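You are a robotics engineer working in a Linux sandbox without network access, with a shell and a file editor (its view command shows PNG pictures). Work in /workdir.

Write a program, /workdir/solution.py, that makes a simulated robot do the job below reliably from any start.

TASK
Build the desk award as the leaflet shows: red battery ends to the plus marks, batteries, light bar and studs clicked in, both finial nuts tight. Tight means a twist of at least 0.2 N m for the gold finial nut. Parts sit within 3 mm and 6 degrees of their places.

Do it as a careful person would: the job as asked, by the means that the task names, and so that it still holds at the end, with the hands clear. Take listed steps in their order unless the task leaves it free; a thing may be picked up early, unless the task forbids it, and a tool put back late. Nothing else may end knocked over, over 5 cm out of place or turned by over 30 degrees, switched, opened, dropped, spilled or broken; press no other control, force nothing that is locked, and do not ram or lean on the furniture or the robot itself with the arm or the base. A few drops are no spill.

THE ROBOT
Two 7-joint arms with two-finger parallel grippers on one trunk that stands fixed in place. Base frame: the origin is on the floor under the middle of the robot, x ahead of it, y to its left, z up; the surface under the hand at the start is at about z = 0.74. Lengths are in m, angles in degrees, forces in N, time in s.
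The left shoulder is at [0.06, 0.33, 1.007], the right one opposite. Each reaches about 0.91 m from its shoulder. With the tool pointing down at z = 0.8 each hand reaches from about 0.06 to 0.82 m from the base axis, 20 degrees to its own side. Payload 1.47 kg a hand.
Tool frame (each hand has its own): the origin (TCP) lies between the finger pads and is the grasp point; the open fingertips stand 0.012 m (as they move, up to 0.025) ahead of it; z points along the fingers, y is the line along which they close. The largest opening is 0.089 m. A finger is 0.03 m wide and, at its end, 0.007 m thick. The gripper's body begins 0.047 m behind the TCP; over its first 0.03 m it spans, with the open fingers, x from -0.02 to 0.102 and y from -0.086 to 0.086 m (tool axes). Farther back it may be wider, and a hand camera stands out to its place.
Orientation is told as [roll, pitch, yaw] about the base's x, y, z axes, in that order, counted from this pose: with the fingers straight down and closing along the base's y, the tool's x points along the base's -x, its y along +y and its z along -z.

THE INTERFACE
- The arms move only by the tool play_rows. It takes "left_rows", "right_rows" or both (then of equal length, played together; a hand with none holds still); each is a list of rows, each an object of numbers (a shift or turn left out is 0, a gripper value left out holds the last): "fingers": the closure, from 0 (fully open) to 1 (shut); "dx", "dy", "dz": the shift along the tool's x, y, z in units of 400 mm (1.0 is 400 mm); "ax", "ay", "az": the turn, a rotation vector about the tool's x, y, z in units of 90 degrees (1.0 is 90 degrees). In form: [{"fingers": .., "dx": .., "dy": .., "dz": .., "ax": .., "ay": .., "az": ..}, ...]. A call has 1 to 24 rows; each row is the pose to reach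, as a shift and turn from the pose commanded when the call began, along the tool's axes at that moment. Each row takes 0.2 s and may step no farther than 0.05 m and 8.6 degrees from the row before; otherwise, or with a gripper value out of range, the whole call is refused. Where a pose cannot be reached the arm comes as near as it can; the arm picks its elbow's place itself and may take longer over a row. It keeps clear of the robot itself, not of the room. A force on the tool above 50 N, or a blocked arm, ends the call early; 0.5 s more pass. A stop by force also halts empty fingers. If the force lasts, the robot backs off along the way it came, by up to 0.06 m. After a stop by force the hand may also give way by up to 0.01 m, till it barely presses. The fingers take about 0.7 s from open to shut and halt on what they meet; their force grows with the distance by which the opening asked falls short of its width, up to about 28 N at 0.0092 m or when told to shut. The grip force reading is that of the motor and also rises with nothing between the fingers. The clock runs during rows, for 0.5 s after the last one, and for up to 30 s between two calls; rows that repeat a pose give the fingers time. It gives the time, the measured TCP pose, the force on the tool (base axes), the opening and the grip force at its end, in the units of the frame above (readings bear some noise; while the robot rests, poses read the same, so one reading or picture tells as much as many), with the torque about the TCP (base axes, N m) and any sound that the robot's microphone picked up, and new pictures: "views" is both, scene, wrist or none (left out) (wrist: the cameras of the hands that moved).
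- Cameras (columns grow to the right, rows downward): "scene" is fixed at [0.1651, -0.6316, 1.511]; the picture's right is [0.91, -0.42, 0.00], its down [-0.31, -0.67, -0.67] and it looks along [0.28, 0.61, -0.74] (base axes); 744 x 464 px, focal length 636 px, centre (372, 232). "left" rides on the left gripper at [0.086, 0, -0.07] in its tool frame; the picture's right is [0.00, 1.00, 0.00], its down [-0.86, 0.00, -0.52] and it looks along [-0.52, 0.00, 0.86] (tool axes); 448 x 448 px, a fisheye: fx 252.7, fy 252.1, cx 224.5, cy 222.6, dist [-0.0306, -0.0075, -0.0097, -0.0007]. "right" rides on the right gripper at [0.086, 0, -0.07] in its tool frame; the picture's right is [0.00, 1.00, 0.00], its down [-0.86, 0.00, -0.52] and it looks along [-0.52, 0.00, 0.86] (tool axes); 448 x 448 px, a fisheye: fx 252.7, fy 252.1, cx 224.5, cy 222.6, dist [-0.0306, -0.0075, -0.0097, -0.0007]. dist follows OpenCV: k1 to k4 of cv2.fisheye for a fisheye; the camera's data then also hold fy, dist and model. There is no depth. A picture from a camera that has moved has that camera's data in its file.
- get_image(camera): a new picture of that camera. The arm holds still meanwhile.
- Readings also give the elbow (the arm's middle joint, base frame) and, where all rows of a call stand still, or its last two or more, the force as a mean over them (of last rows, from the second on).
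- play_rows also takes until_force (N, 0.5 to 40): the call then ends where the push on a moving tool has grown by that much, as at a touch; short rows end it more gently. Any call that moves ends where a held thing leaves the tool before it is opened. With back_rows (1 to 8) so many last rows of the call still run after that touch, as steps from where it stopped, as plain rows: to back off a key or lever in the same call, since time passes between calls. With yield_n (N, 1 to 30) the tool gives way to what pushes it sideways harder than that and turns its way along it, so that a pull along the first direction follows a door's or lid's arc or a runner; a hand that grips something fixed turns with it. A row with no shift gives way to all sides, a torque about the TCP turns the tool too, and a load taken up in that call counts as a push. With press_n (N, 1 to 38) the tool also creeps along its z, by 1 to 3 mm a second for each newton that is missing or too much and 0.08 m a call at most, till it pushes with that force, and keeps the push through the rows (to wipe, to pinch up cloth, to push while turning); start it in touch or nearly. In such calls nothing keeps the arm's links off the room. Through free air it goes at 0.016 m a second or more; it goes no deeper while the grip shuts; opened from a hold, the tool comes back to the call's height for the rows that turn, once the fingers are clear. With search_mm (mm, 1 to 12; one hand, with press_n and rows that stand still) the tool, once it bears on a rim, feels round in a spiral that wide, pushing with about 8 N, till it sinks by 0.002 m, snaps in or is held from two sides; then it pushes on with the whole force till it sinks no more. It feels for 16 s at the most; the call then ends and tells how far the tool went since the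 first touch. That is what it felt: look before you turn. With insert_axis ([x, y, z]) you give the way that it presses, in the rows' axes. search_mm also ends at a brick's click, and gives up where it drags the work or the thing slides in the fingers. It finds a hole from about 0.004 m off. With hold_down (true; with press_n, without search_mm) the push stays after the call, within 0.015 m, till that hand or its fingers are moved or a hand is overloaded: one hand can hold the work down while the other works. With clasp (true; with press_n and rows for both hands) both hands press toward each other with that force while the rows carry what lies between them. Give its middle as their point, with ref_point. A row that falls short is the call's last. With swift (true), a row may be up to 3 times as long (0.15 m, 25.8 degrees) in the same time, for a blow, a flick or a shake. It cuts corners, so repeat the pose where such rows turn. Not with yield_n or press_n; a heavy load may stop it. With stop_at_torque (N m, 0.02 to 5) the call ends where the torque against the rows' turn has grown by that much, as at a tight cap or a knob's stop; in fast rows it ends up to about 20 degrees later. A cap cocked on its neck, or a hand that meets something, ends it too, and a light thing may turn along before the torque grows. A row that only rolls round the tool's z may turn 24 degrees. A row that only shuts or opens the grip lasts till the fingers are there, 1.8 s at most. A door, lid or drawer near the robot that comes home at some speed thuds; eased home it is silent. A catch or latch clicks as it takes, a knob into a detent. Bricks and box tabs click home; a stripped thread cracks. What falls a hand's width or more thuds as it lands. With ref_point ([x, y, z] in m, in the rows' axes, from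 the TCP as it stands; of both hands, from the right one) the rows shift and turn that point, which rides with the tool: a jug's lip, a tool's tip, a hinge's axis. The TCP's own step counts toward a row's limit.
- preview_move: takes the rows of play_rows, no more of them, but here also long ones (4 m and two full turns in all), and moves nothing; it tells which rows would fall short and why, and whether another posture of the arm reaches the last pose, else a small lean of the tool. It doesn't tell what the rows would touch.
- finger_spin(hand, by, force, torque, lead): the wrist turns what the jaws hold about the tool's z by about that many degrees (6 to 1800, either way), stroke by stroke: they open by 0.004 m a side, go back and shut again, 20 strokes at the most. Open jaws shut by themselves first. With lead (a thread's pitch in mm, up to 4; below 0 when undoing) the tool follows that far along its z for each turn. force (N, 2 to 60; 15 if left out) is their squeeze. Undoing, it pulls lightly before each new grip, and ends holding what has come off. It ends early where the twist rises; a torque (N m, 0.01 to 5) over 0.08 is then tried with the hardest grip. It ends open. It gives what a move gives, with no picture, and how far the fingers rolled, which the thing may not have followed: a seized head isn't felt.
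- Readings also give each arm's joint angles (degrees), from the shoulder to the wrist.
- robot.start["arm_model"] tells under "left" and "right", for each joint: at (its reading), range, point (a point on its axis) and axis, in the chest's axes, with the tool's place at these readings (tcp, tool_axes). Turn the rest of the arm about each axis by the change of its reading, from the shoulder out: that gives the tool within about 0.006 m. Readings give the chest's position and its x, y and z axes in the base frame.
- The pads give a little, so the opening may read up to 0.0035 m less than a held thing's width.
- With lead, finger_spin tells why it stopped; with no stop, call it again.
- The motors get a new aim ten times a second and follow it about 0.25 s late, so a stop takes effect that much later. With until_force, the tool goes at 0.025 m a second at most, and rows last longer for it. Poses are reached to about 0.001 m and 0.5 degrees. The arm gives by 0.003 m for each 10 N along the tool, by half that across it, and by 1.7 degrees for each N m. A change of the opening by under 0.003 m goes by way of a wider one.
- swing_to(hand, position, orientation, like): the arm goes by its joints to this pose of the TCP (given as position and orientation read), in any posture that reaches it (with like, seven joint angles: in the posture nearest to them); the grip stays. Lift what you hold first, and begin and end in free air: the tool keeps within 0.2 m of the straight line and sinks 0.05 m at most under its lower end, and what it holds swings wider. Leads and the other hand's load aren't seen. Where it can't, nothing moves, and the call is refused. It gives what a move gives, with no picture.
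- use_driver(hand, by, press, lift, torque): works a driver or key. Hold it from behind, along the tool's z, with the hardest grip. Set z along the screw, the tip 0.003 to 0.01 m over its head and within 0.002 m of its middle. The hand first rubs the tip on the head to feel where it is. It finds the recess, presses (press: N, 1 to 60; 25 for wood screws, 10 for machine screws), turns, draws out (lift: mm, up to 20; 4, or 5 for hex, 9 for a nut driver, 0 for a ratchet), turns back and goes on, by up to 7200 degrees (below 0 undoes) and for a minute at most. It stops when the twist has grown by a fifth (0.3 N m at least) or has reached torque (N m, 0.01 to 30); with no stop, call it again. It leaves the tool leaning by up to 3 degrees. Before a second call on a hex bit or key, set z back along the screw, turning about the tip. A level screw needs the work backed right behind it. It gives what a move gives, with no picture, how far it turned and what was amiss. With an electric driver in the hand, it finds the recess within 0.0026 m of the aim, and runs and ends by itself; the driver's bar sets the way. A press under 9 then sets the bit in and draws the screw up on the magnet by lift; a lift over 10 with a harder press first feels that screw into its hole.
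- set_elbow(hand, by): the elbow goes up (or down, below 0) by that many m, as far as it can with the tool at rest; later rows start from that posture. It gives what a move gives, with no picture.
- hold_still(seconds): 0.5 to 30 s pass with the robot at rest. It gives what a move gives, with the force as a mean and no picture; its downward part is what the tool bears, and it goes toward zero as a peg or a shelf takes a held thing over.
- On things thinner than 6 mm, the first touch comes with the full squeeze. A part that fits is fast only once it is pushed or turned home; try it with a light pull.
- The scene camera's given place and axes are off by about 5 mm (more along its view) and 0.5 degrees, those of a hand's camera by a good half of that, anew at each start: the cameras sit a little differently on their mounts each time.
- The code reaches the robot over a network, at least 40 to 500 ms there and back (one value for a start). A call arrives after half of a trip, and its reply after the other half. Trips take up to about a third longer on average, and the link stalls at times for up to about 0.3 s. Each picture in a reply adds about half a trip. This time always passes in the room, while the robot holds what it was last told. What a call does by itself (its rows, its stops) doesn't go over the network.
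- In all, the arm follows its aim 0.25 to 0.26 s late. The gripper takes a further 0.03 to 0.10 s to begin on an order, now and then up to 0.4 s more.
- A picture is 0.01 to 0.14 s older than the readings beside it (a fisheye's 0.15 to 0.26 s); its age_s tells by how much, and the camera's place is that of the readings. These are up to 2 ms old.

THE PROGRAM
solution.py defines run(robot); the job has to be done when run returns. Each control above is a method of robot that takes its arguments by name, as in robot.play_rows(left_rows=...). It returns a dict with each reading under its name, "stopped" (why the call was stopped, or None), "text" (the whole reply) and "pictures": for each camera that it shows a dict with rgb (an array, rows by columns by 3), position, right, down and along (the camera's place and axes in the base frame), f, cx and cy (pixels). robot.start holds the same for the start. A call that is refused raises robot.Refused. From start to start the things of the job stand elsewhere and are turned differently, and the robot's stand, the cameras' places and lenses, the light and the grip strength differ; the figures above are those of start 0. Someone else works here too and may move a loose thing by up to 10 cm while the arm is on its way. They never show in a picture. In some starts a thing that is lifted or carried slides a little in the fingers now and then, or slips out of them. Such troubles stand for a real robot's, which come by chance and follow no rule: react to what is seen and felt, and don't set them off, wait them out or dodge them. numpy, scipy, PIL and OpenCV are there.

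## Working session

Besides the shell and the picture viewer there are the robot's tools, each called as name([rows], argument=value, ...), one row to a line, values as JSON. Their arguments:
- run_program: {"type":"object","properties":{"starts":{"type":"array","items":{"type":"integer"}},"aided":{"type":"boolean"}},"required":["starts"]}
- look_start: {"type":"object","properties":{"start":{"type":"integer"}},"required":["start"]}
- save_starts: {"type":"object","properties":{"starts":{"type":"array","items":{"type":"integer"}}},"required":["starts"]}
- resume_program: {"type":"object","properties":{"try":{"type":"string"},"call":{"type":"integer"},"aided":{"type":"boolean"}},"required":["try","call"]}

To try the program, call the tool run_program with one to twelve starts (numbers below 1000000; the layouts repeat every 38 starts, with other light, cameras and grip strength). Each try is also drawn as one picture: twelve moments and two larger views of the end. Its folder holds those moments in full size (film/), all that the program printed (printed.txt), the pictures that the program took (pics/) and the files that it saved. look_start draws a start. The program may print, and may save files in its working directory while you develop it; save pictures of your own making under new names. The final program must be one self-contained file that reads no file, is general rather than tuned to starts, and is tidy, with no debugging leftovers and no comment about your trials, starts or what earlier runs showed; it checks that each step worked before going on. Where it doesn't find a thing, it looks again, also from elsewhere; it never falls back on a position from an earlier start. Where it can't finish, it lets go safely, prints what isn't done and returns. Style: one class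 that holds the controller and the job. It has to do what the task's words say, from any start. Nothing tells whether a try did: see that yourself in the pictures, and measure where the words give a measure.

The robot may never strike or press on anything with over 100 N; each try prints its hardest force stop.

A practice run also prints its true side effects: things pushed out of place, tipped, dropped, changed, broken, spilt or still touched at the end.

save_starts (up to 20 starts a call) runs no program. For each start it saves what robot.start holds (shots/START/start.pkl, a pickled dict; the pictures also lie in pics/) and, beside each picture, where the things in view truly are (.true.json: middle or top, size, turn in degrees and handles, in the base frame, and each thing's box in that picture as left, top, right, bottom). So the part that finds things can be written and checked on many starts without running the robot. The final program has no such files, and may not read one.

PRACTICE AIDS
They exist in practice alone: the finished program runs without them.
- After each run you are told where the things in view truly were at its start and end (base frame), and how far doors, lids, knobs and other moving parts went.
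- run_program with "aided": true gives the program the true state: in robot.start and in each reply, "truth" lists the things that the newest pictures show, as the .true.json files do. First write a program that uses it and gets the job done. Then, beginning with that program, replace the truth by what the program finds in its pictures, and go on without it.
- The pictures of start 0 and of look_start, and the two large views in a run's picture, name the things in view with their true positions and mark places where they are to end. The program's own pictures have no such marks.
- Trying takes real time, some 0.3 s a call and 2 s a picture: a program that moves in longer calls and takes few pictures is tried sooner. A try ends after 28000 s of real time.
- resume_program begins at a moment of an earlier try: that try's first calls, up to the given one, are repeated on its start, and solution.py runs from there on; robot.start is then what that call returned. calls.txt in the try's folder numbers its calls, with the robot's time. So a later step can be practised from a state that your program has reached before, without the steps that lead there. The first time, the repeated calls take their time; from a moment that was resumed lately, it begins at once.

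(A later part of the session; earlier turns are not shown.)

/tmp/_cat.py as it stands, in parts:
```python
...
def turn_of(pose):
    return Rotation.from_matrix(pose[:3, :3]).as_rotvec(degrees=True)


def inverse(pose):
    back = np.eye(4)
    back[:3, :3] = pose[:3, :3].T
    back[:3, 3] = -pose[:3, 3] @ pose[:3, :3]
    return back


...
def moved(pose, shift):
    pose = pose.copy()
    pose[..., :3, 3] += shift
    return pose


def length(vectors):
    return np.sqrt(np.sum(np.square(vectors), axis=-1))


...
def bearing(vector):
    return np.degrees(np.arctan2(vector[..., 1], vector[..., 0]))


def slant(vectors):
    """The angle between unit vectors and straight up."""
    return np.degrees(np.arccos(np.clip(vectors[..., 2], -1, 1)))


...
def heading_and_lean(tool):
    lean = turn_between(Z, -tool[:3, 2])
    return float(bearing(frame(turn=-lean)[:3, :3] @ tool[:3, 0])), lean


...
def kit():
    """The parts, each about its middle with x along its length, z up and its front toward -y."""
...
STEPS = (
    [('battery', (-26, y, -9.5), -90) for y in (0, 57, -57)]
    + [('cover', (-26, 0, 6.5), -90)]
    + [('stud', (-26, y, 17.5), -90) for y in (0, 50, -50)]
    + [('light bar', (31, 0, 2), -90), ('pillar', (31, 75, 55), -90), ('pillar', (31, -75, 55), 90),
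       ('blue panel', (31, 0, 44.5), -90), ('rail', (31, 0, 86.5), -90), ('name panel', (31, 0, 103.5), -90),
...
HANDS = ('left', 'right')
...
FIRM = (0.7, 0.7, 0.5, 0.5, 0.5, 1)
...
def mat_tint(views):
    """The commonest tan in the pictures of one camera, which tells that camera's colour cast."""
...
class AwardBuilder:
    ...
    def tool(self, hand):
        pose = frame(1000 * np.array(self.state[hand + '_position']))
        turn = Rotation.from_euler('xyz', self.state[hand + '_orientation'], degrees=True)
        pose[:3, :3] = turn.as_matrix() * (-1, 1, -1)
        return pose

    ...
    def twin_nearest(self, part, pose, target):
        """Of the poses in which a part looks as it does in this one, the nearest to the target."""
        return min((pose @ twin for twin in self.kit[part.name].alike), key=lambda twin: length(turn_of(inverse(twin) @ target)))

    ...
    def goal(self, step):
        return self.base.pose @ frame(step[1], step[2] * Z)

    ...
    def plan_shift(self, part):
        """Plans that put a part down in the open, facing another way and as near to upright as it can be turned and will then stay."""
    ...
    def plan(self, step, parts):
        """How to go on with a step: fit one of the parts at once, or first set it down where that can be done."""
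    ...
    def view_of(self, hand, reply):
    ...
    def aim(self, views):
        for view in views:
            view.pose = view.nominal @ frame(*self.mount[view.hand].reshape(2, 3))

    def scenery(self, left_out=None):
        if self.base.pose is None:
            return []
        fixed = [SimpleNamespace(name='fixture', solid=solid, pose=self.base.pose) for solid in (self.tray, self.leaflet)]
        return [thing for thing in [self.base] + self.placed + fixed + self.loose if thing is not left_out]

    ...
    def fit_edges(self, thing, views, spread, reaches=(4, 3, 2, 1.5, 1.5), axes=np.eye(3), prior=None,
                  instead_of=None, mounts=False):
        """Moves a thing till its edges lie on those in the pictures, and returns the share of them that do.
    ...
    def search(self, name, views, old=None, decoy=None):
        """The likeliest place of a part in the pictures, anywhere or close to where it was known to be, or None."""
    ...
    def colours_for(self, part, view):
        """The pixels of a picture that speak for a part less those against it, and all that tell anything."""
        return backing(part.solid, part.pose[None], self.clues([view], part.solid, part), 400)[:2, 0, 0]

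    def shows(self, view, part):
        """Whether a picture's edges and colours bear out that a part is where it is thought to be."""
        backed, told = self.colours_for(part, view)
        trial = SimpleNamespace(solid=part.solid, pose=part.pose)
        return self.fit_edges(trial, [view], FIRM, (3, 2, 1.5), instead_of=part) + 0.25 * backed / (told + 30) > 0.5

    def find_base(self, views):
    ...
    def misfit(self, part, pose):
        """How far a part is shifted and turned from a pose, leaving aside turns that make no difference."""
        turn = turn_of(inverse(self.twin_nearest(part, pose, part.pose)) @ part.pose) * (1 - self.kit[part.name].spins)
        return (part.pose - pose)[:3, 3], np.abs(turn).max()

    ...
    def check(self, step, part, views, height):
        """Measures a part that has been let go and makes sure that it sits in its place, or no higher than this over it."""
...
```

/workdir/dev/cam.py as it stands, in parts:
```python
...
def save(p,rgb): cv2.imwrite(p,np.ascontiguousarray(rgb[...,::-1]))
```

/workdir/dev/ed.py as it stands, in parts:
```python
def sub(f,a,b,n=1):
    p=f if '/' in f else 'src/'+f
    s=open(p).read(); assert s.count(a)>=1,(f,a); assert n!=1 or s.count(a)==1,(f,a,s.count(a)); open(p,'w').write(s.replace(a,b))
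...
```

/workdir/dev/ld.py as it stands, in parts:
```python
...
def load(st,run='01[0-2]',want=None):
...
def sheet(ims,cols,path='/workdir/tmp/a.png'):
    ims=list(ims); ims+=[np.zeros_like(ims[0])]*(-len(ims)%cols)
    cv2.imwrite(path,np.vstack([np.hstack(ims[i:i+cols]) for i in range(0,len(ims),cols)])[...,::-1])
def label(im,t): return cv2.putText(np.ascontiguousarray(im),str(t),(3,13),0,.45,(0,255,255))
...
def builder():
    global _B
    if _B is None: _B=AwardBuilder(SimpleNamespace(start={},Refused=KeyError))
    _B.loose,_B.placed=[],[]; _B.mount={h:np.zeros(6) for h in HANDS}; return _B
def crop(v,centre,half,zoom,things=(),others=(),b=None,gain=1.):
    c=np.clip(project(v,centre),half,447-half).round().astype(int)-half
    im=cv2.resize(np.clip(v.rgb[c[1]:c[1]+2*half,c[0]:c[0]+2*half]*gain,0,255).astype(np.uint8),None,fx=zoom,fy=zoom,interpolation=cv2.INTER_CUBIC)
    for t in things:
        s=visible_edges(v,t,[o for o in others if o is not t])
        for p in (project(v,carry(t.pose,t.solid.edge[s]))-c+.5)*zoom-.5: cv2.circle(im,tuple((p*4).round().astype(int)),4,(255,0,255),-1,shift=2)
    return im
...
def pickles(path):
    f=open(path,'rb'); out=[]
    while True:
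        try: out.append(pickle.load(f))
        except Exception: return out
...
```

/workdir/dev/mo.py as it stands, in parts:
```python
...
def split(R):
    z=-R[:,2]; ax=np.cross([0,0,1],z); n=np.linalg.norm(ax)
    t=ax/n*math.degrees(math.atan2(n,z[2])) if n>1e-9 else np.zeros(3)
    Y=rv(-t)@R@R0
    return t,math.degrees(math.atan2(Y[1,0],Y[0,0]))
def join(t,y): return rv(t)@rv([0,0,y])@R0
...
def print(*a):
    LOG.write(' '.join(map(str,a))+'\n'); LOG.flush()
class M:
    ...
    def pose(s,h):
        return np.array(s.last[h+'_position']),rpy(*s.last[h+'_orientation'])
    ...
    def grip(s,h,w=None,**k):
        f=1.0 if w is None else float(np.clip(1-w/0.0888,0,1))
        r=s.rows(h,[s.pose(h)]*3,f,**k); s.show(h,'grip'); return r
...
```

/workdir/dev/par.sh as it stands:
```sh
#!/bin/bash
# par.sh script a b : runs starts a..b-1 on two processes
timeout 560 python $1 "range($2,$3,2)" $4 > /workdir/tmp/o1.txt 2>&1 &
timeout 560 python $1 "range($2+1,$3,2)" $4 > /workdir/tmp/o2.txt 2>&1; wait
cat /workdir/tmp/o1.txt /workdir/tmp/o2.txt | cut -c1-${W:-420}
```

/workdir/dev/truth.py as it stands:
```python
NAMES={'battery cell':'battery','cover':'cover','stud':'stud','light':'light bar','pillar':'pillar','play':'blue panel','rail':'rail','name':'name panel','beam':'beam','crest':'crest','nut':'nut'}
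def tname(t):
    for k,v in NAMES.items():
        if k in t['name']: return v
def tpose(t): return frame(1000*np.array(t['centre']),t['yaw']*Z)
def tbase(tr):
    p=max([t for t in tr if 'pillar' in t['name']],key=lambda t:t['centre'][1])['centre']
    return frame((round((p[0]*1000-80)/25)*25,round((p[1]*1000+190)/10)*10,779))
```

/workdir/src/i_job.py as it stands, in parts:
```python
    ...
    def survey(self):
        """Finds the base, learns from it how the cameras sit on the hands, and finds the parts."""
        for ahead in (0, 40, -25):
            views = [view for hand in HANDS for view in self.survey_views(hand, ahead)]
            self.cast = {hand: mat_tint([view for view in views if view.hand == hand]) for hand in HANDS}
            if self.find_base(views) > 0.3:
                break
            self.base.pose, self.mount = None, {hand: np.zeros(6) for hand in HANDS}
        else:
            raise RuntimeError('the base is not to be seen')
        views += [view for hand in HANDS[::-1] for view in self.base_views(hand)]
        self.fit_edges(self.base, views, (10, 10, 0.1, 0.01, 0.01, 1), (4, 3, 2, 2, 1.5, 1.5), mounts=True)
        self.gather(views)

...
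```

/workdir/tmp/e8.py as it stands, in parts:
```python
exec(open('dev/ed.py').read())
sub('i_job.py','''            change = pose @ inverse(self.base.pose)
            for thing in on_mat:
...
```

View /workdir/tmp/b.png

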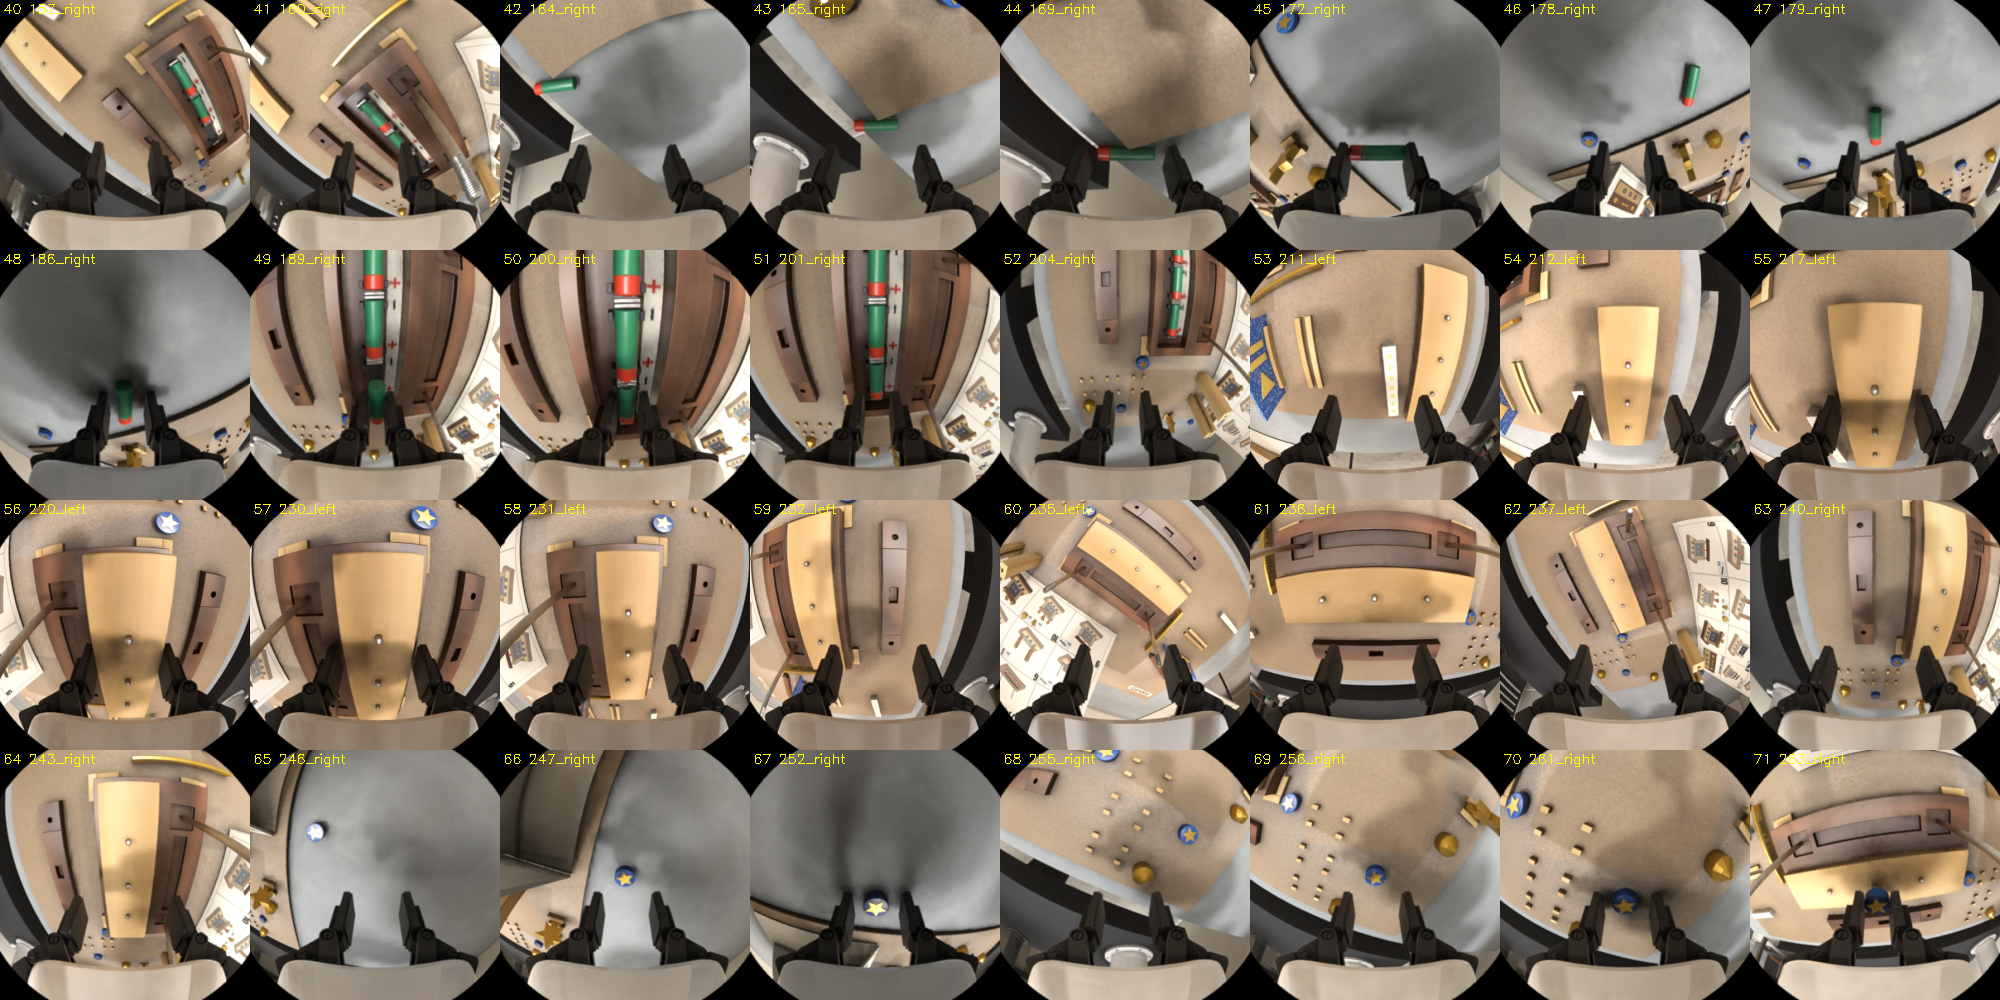

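View /workdir/tmp/a.png

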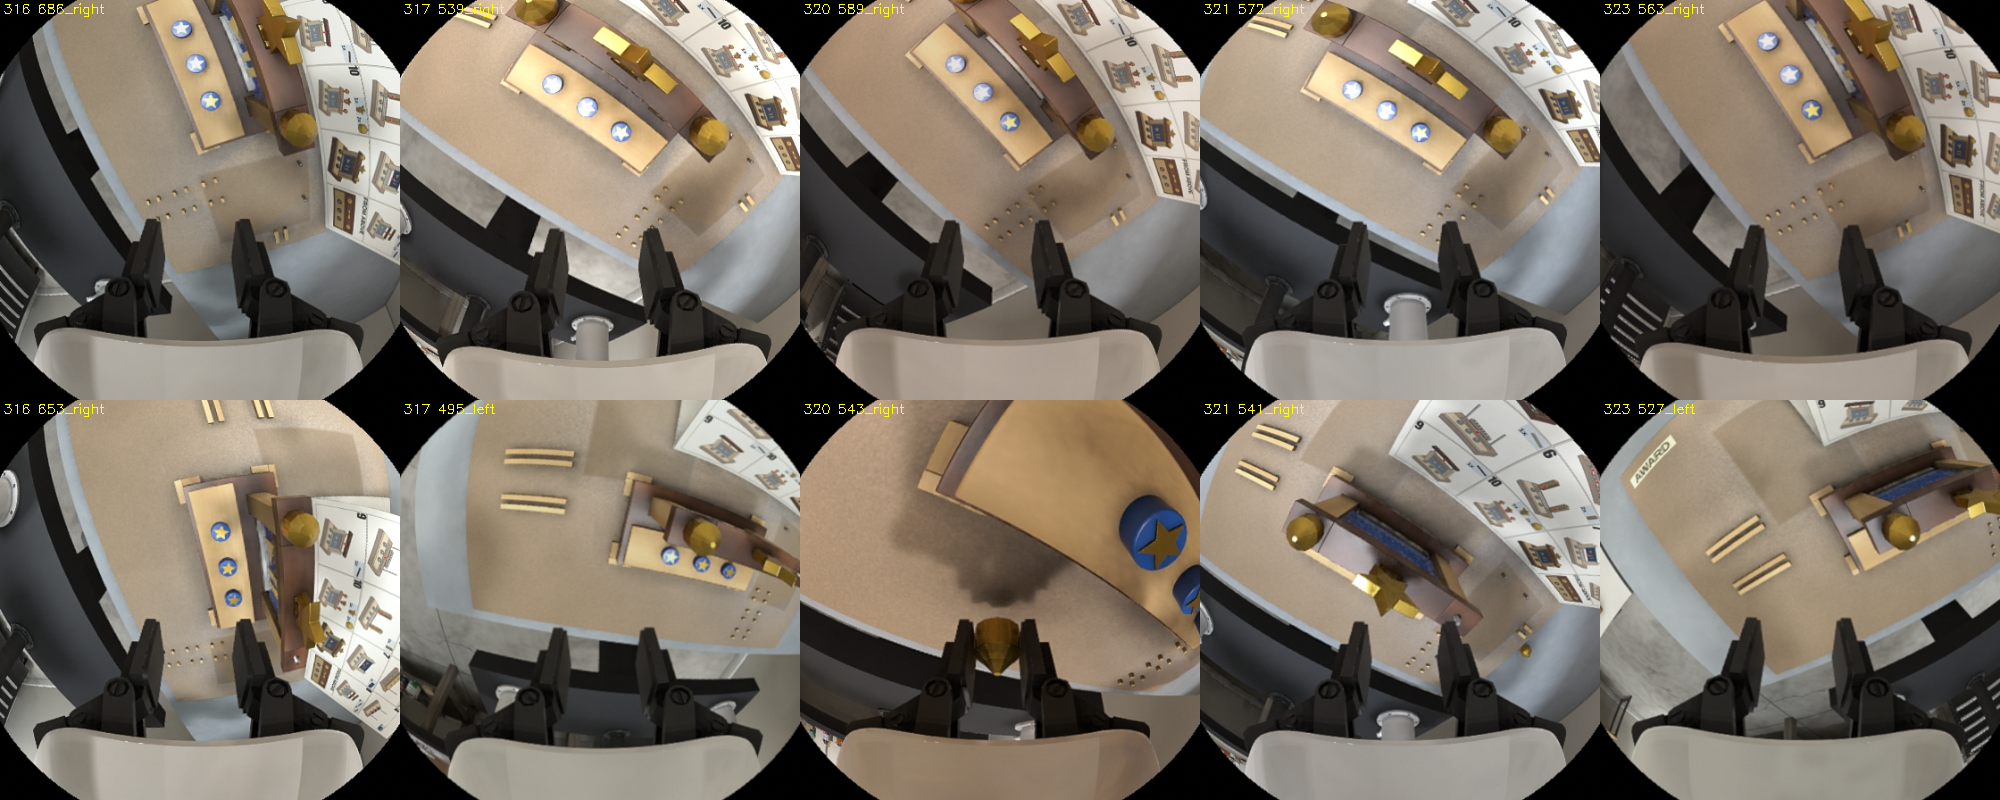

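```bash
cd /workdir; cat > dev/cl.py <<'EOF'
# offline access to a clean run's pictures
exec(open('/workdir/dev/ld.py').read()); import json
_v=pickles('/workdir/runs/025_start312/views.pkl')[0] if not os.path.exists('/workdir/tmp/c2t.npy') else None
if _v: np.save('/workdir/tmp/c2t.npy',inverse(_v['nominal'])@_v['tool'])
C2T=np.load('/workdir/tmp/c2t.npy')
def cfiles(run,st): return sorted(f for f in glob.glob('/workdir/runs/%03d_start%d/pics/*.png'%(run,st)) if 'scene' not in f)
def cview(b,run,st,i,opening=88):
    f=cfiles(run,st)[i]; p=json.load(open(f[:-3]+'json')); p['rgb']=cv2.imread(f)[...,::-1]; hand=f.split('_')[-1][:-4]
    b.tool=lambda h:np.eye(4); b.opening=lambda h:opening
    v=b.view_of(hand,{'pictures':{hand:p}}); v.tool=v.nominal@C2T; return v
def cworld(run,st):
    b=builder(); path='/workdir/tmp/cw_%d_%d.pkl'%(run,st)
    if not os.path.exists(path):
        b.base.pose=None; V=[cview(b,run,st,i) for i in range(2,18)]
        b.cast={h:mat_tint([v for v in V[:10] if v.hand==h]) for h in HANDS}; f=b.find_base(V[:10]); b.aim(V)
        g=b.fit_edges(b.base,V,(10,10,.1,.01,.01,1),(4,3,2,2,1.5,1.5),mounts=True); print('base fit %.2f %.2f'%(f,g))
        pickle.dump((b.cast,b.mount,b.base.pose),open(path,'wb'))
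    b.cast,b.mount,b.base.pose=pickle.load(open(path,'rb')); return b
def place(b,n): b.placed=[SimpleNamespace(name=s[0],solid=b.kit[s[0]].solid,pose=b.goal(s)) for s in STEPS[:n]]
EOF
cat > tmp/t1.py <<'EOF'
exec(open('/workdir/dev/cl.py').read())
b=cworld(26,324); print(b.base.pose[:3,3].round(1),bearing(b.base.pose[:3,0]),{h:m.round(2).tolist() for h,m in b.mount.items()},b.cast)
place(b,3); step=STEPS[3]; part=SimpleNamespace(name='cover',solid=b.kit['cover'].solid,pose=b.goal(step)); b.loose=[part]
V=[cview(b,26,324,i,65) for i in (59,57,58)]
try: b.check(step,part,V,2.2)
except RuntimeError as e: print(e)
print(b.misfit(part,b.goal(step)),b.shows(V[-1],part),b.colours_for(part,V[-1]))
sheet([crop(v,part.pose[:3,3],223,1.4,[part],b.scenery()) for v in V],3)
EOF
timeout 200 python tmp/t1.py
```

```text
base fit 0.81 0.68
[474.3  28.5 779. ] 0.047635811102362584 {'left': [0.61, -0.35, 0.99, 0.17, -0.24, -0.06], 'right': [1.12, -0.62, -2.53, 0.18, -0.46, 0.07]} {'left': array([ 0.16922212, -0.19832921], dtype=float32), 'right': array([ 0.11397815, -0.14007163], dtype=float32)}
the cover does not sit in its place
(array([-0.80353153,  4.97739242, -0.47482495]), np.float64(0.6329264071151922)) True [23345.69140625 24001.9609375 ]
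```

View /workdir/tmp/a.png

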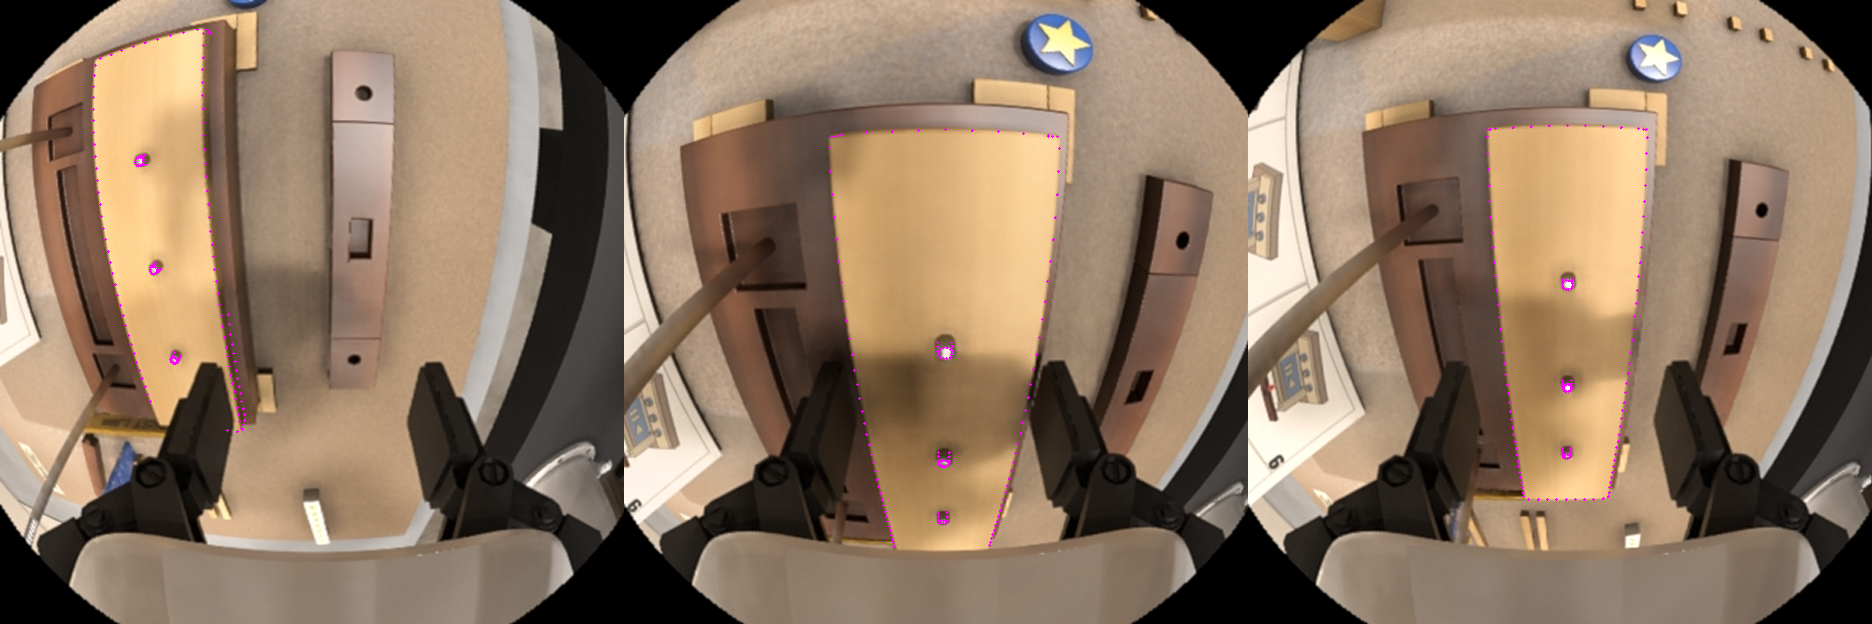

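```bash
cd /workdir; cat > tmp/t2.py <<'EOF'
exec(open('/workdir/dev/cl.py').read())
b=cworld(26,324); F=cfiles(26,324); p0=b.base.pose.copy()
for i in [12,13,14,15,16,17,49,50,51,52,56,57,58,59,60,61,62,63,64,71]:
    place(b,4 if i>56 else 0); v=cview(b,26,324,i,65)
    T=[SimpleNamespace(solid=b.base.solid,pose=moved(p0,(x,y,0))) for x in (-3,0,3) for y in (-4,0,4)]
    for t in T: b.fit_edges(t,[v],(5,5,.1,.01,.01,.1),(6,4,3,2,1.5),instead_of=b.base)
    t=max(T,key=lambda t:t.fit); print(i,v.hand,'head %d'%heading_and_lean(v.tool)[0],'cam',(v.pose-p0)[:3,3].round(),'base seen at',(t.pose-p0)[:2,3].round(1),'fit %.2f'%t.fit)
EOF
timeout 200 python tmp/t2.py
```

```text
12 right head -64 cam [ 20. -51. 253.] base seen at [-1.1  0.9] fit 0.86
13 right head 0 cam [ 19.  -4. 137.] base seen at [0.1 0.2] fit 0.85
14 right head 145 cam [-46.  29. 254.] base seen at [0.5 3.2] fit 0.83
15 left head -141 cam [-41. -32. 251.] base seen at [0.2 4.8] fit 0.85
16 left head 0 cam [ 19.  -1. 135.] base seen at [-0.  -0.2] fit 0.86
17 left head 68 cam [ 16.  44. 251.] base seen at [2.8 0.4] fit 0.89
49 right head 89 cam [-34.  42.  97.] base seen at [1.8 1.7] fit 0.45
50 right head 89 cam [-33.  43.  70.] base seen at [1.9 0.7] fit 0.44
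51 right head 89 cam [-37.  48. 107.] base seen at [1.2 1.5] fit 0.51
52 right head 89 cam [-114.   -0.  178.] base seen at [1.5 1.5] fit 0.83
56 left head -89 cam [ -28. -109.  112.] base seen at [-1.8  3.2] fit 0.26
57 left head -90 cam [ -24. -101.   96.] base seen at [-1.3  4. ] fit 0.74
58 left head -90 cam [-24. -99. 137.] base seen at [-1.5  3.9] fit 0.73
59 left head -90 cam [-99. -48. 156.] base seen at [-0.9  4.3] fit 0.87
60 left head -140 cam [-40. -30. 251.] base seen at [0.6 5.4] fit 0.84
61 left head 0 cam [ 19.  -0. 136.] base seen at [-0.   0.2] fit 0.93
62 left head 68 cam [ 18.  46. 252.] base seen at [3.1 0.9] fit 0.87
63 right head 89 cam [-100.   44.  158.] base seen at [2.7 1.9] fit 0.73
64 right head 89 cam [-24.  93. 142.] base seen at [2.1 2.4] fit 0.81
71 right head -8 cam [ 59. -14. 134.] base seen at [-0.1  0.9] fit 0.75
```

```bash
cd /workdir; cat > dev/t_cal.py <<'EOF'
exec(open('/workdir/dev/cl.py').read())
CASES=[(int(d[-12:].split('_')[0][-3:]) if 0 else int(os.path.basename(d)[:3]),int(d.split('start')[-1])) for d in sorted(glob.glob('/workdir/runs/02[2-6]_start*'))]
def first(path,n):
    f=open(path,'rb'); return [pickle.load(f) for _ in range(n)]
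def views(b,run,st):
    if run>=26: return [cview(b,run,st,i) for i in range(2,18)]
    out=[]
    for d in first('/workdir/runs/%03d_start%d/views.pkl'%(run,st),16):
        if d['tag'] in('survey','base'):
            d['rgb']=cv2.imdecode(d['rgb'],1); v=SimpleNamespace(**d); v.smooth=cv2.GaussianBlur(v.rgb.astype(np.float32),(0,0),0.6); v.odds=None; v.masks={}; out.append(v)
    b.aim(out); return out
VAR=eval(open('/workdir/tmp/var.txt').read())
for k in eval(sys.argv[1]):
    if k>=len(CASES): break
    run,st=CASES[k]; b=builder(); b.base.pose=None; V=views(b,run,st); path='/workdir/tmp/s1_%d_%d.pkl'%(run,st)
    if not os.path.exists(path):
        b.cast={h:mat_tint([v for v in V[:10] if v.hand==h]) for h in HANDS}; b.find_base(V[:10]); pickle.dump((b.cast,b.mount,b.base.pose),open(path,'wb'))
    row=[]
    for stages in VAR:
        b.cast,b.mount,b.base.pose=pickle.load(open(path,'rb')); b.aim(V)
        for part,reaches in stages: g=b.fit_edges(b.base,V[part:],(10,10,.1,.01,.01,1),reaches,mounts=True); b.aim(V)
        e=(b.base.pose[:2,3]-(25,30)+25)%50-25
        row.append('%.2f %4.1f %4.1f'%(g,*e))
    print(st,' | '.join(row),flush=True)
EOF
echo "[[(0,(4,3,2,2,1.5,1.5))],[(0,(9,8,7,6,5,4,3,2,2,1.5,1.5))],[(10,(9,8,7,6,5,4,3,2)),(0,(3,2,2,1.5,1.5))]]" > tmp/var.txt; time dev/par.sh dev/t_cal.py 0 60 | column -c 200
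```

```text
bash: column: command not found

real	2m20.330s
user	4m32.962s
sys	0m0.755s
```

```bash
cd /workdir; cat tmp/o1.txt tmp/o2.txt | sort -k2,2n | head -22; python - <<'EOF'
import numpy as np
A=np.array([[float(x) for x in l.replace('|','').split()] for f in('o1','o2') for l in open('/workdir/tmp/%s.txt'%f)]); print(len(A))
for k in range(3): B=A[:,1+3*k:4+3*k]; print('fit mean %.3f min %.2f'%(B[:,0].mean(),B[:,0].min()),'err mean',B[:,1:].mean(0).round(2),'sd',B[:,1:].std(0).round(2),'max',np.abs(B[:,1:]).max(0))
EOF
```

```text
324 0.67 -0.7 -1.5 | 0.81  0.0  0.5 | 0.81 -0.0  0.5
275 0.77 -0.8 -0.4 | 0.77 -0.8 -0.4 | 0.77 -0.8 -0.4
305 0.77 -0.5 -0.6 | 0.77 -0.5 -0.6 | 0.77 -0.5 -0.6
322 0.77  0.0  0.7 | 0.77  0.0  0.6 | 0.77  0.0  0.6
206 0.78  0.3  1.4 | 0.78  0.3  1.4 | 0.78  0.3  1.4
254 0.78  0.9 -0.2 | 0.78  0.9 -0.2 | 0.78  0.8 -0.2
259 0.78 -0.3  1.1 | 0.78 -0.3  1.1 | 0.77 -0.3  1.1
306 0.78 -0.6 -1.0 | 0.78 -0.6 -1.0 | 0.78 -0.6 -1.0
312 0.78  0.5  0.9 | 0.78  0.5  0.9 | 0.78  0.5  0.9
269 0.79  0.9 -0.3 | 0.79  0.9 -0.3 | 0.79  0.9 -0.3
294 0.79 -0.4 -0.4 | 0.79 -0.4 -0.4 | 0.79 -0.4 -0.4
300 0.79  0.2  0.6 | 0.79  0.2  0.6 | 0.79  0.2  0.6
308 0.79  0.4  0.3 | 0.79  0.4  0.3 | 0.79  0.4  0.3
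319 0.79  0.5  1.0 | 0.79  0.5  1.0 | 0.79  0.5  1.0
203 0.80  0.2  1.3 | 0.80  0.2  1.3 | 0.80  0.2  1.3
205 0.80 -0.4  0.5 | 0.80 -0.4  0.5 | 0.80 -0.4  0.5
208 0.80 -1.0 -0.0 | 0.80 -1.0 -0.0 | 0.80 -1.0 -0.0
229 0.80  0.9  0.5 | 0.80  0.9  0.5 | 0.80  0.8  0.5
237 0.80  0.2 -0.8 | 0.80  0.2 -0.8 | 0.80  0.2 -0.8
255 0.80 -0.8  0.7 | 0.80 -0.8  0.7 | 0.80 -0.8  0.7
299 0.80  0.3  0.9 | 0.80  0.3  0.9 | 0.80  0.3  0.9
307 0.80  0.4  1.1 | 0.80  0.4  1.1 | 0.80  0.4  1.1
60
fit mean 0.812 min 0.67 err mean [-0.02  0.04] sd [0.57 0.66] max [1.4 1.5]
fit mean 0.814 min 0.77 err mean [-0.01  0.07] sd [0.56 0.63] max [1.4 1.4]
fit mean 0.814 min 0.77 err mean [-0.02  0.07] sd [0.55 0.63] max [1.4 1.4]
```

```bash
cd /workdir; python - <<'EOF'
exec(open('dev/ed.py').read())
sub('i_job.py','(10, 10, 0.1, 0.01, 0.01, 1), (4, 3, 2, 2, 1.5, 1.5), mounts=True','(10, 10, 0.1, 0.01, 0.01, 1), (9, 8, 7, 6, 5, 4, 3, 2, 2, 1.5, 1.5), mounts=True')
sub('dev/cl.py','(4,3,2,2,1.5,1.5)','(9,8,7,6,5,4,3,2,2,1.5,1.5)')
EOF
cat > tmp/t3.py <<'EOF'
exec(open('/workdir/dev/cl.py').read())
b=cworld(26,327); place(b,14); ims=[]
true=np.array([589,-109,766.])
def D(f): return f and ((f.pose[:3,3]-true).round(1).tolist(),'yaw %d tilt %d nz %.2f s%.2f f%.2f'%(bearing(f.pose[:3,0]),slant(f.pose[:3,2]),f.pose[2,1],f.share,f.fit))
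part=SimpleNamespace(name='crest',solid=b.kit['crest'].solid,pose=b.goal(STEPS[14])); b.loose=[]
f=None
for ids in ([136,137],[138,139],[140,141],[146,147]):
    V=[cview(b,26,327,i,24) for i in ids]
    f=b.search('crest',V,f); print(ids,D(f)); b.loose=[f]
    ims+=[label(crop(v,true,60,2.5,[f],b.scenery(),gain=1.5),i) for v,i in zip(V,ids)]
    if ids[0] in (140,146):
        v=cview(b,26,327,ids[1]+1,24); t=SimpleNamespace(solid=f.solid,pose=f.pose); print('  shows',b.shows(v,f),b.colours_for(f,v),b.fit_edges(t,[v],FIRM,(3,2,1.5),instead_of=f),'tool',(inverse(v.tool)@f.pose)[:3,3].round(1),'lean',slant(-v.tool[:3,2]))
        ims.append(label(crop(v,true,100,1.5,[f],b.scenery(),gain=1.5),ids[1]+1))
sheet(ims,5)
EOF
timeout 300 python tmp/t3.py
```

```text
base fit 0.85 0.80
[136, 137] ([3.5, -1.5, 0.5], 'yaw -146 tilt 77 nz -0.62 s0.91 f0.82')
[138, 139] ([3.5, 0.1, 0.0], 'yaw -145 tilt 75 nz -0.63 s0.83 f0.68')
[140, 141] ([3.9, -0.6, 1.6], 'yaw -147 tilt 76 nz -0.63 s0.89 f0.75')
  shows True [3735.07592773 4204.39892578] 0.3270120699233307 tool [-5.2 -1.5 45.8] lean 12.282108034956151
[146, 147] ([0.5, -0.9, 1.1], 'yaw -150 tilt 77 nz -0.71 s0.91 f0.70')
  shows True [3185.95849609 3280.85473633] 0.5334367272019079 tool [-3.1  6.6 46.7] lean 10.162581107442955
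```

View /workdir/tmp/a.png

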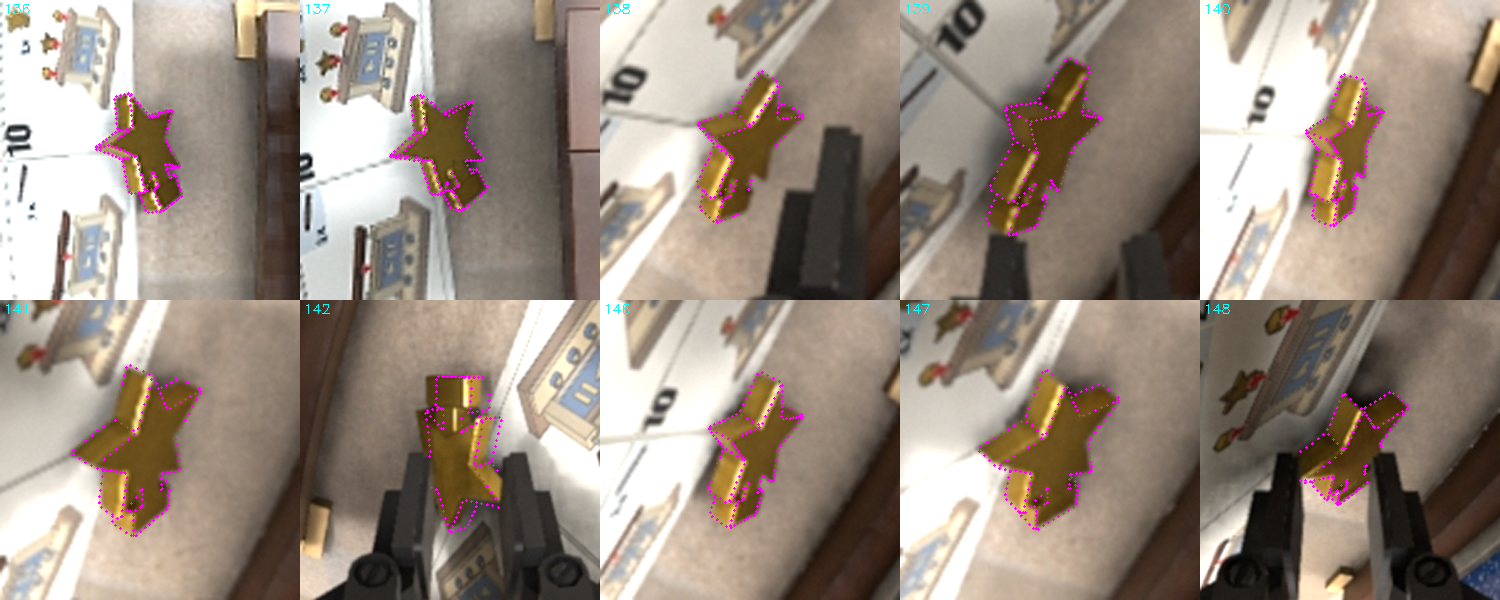

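```bash
cd /workdir; cat > tmp/t4.py <<'EOF'
exec(open('/workdir/dev/cl.py').read())
b=cworld(26,327); place(b,14)
b.loose=[]; f=b.search('crest',[cview(b,26,327,i,24) for i in (136,137)]); b.loose=[f]
f.pose=b.search('crest',[cview(b,26,327,i,24) for i in (140,141)],f).pose; print(f.pose.round(2))
v=cview(b,26,327,142,24); print('used grip',(inverse(f.pose)@v.tool).round(2),v.tool.round(2),sep='\n')
def show(p):
    t=p.poses[0]@p.grip
    print(p.hand,p.stops[1].kind,'%.1f'%p.cost,'w',p.width,'grip',p.grip[:3,3].round(),p.grip[:3,2].round(2),'lean %d'%slant(-t[:3,2]),'askew %d'%length(turn_of(inverse(b.twin_nearest(f,f.pose,p.poses[0]))@p.poses[0])),p.openings,'rest tilt %d'%slant(p.poses[1][:3,2]))
t0=time.time(); show(b.plan(STEPS[14],[f])); print(time.time()-t0)
for p in b.plan_shift(f): show(p)
EOF
timeout 300 python tmp/t4.py; grep -n "" runs/026_start327/calls.txt | sed -n 440,472p | cut -c1-60 | tr '\n' ';'
```

```text
[[-5.7000e-01  7.7000e-01  2.9000e-01  5.9290e+02]
 [-3.6000e-01  8.0000e-02 -9.3000e-01 -1.0967e+02]
 [-7.4000e-01 -6.3000e-01  2.3000e-01  7.6769e+02]
 [ 0.0000e+00  0.0000e+00  0.0000e+00  1.0000e+00]]
used grip
[[-2.800e-01 -7.100e-01  6.500e-01 -3.204e+01]
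 [-3.200e-01  7.100e-01  6.300e-01 -2.947e+01]
 [-9.000e-01 -3.000e-02 -4.300e-01  1.470e+01]
 [ 0.000e+00  0.000e+00  0.000e+00  1.000e+00]]
[[-3.5000e-01  9.4000e-01 -0.0000e+00  5.9270e+02]
 [ 9.2000e-01  3.4000e-01  2.1000e-01 -1.1407e+02]
 [ 2.0000e-01  7.0000e-02 -9.8000e-01  8.1343e+02]
 [ 0.0000e+00  0.0000e+00  0.0000e+00  1.0000e+00]]
440:440 960.5 s play_rows;441:441 961.5 s set_elbow;442:442 963.1 s play_rows;443:443 967.2 s play_rows;444:444 968.2 s set_elbow;445:445 971.0 s play_rows;446:446 973.3 s play_rows;447:447 982.1 s play_rows;448:448 984.5 s play_rows;449:449 986.1 s play_rows;450:450 987.3 s play_rows;451:451 988.5 s play_rows;452:452 989.5 s play_rows;453:453 991.0 s play_rows;454:454 992.8 s play_rows;455:455 993.8 s play_rows;456:456 995.1 s set_elbow;457:457 1000.5 s play_rows;458:458 1002.2 s play_rows;459:459 1005.9 s play_rows;460:460 1011.2 s play_rows;461:461 1020.5 s play_rows;462:462 1022.9 s play_rows;463:463 1025.2 s play_rows;464:464 1030.1 s play_rows;465:465 1031.9 s play_rows;466:466 1032.9 s play_rows;467:467 1034.4 s play_rows;468:468 1036.2 s play_rows;469:469 1038.8 s play_rows;470:470 1042.5 s play_rows;471:471 1047.8 s play_rows;472:472 1056.0 s play_rows;Traceback (most recent call last):
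  File "/workdir/tmp/t4.py", line 9, in <module>
    t0=time.time(); show(b.plan(STEPS[14],[f])); print(time.time()-t0)
                    ~~~~^^^^^^^^^^^^^^^^^^^^^^^
  File "/workdir/tmp/t4.py", line 7, in show
    t=p.poses[0]@p.grip
      ^^^^^^^
AttributeError: 'NoneType' object has no attribute 'poses'
```

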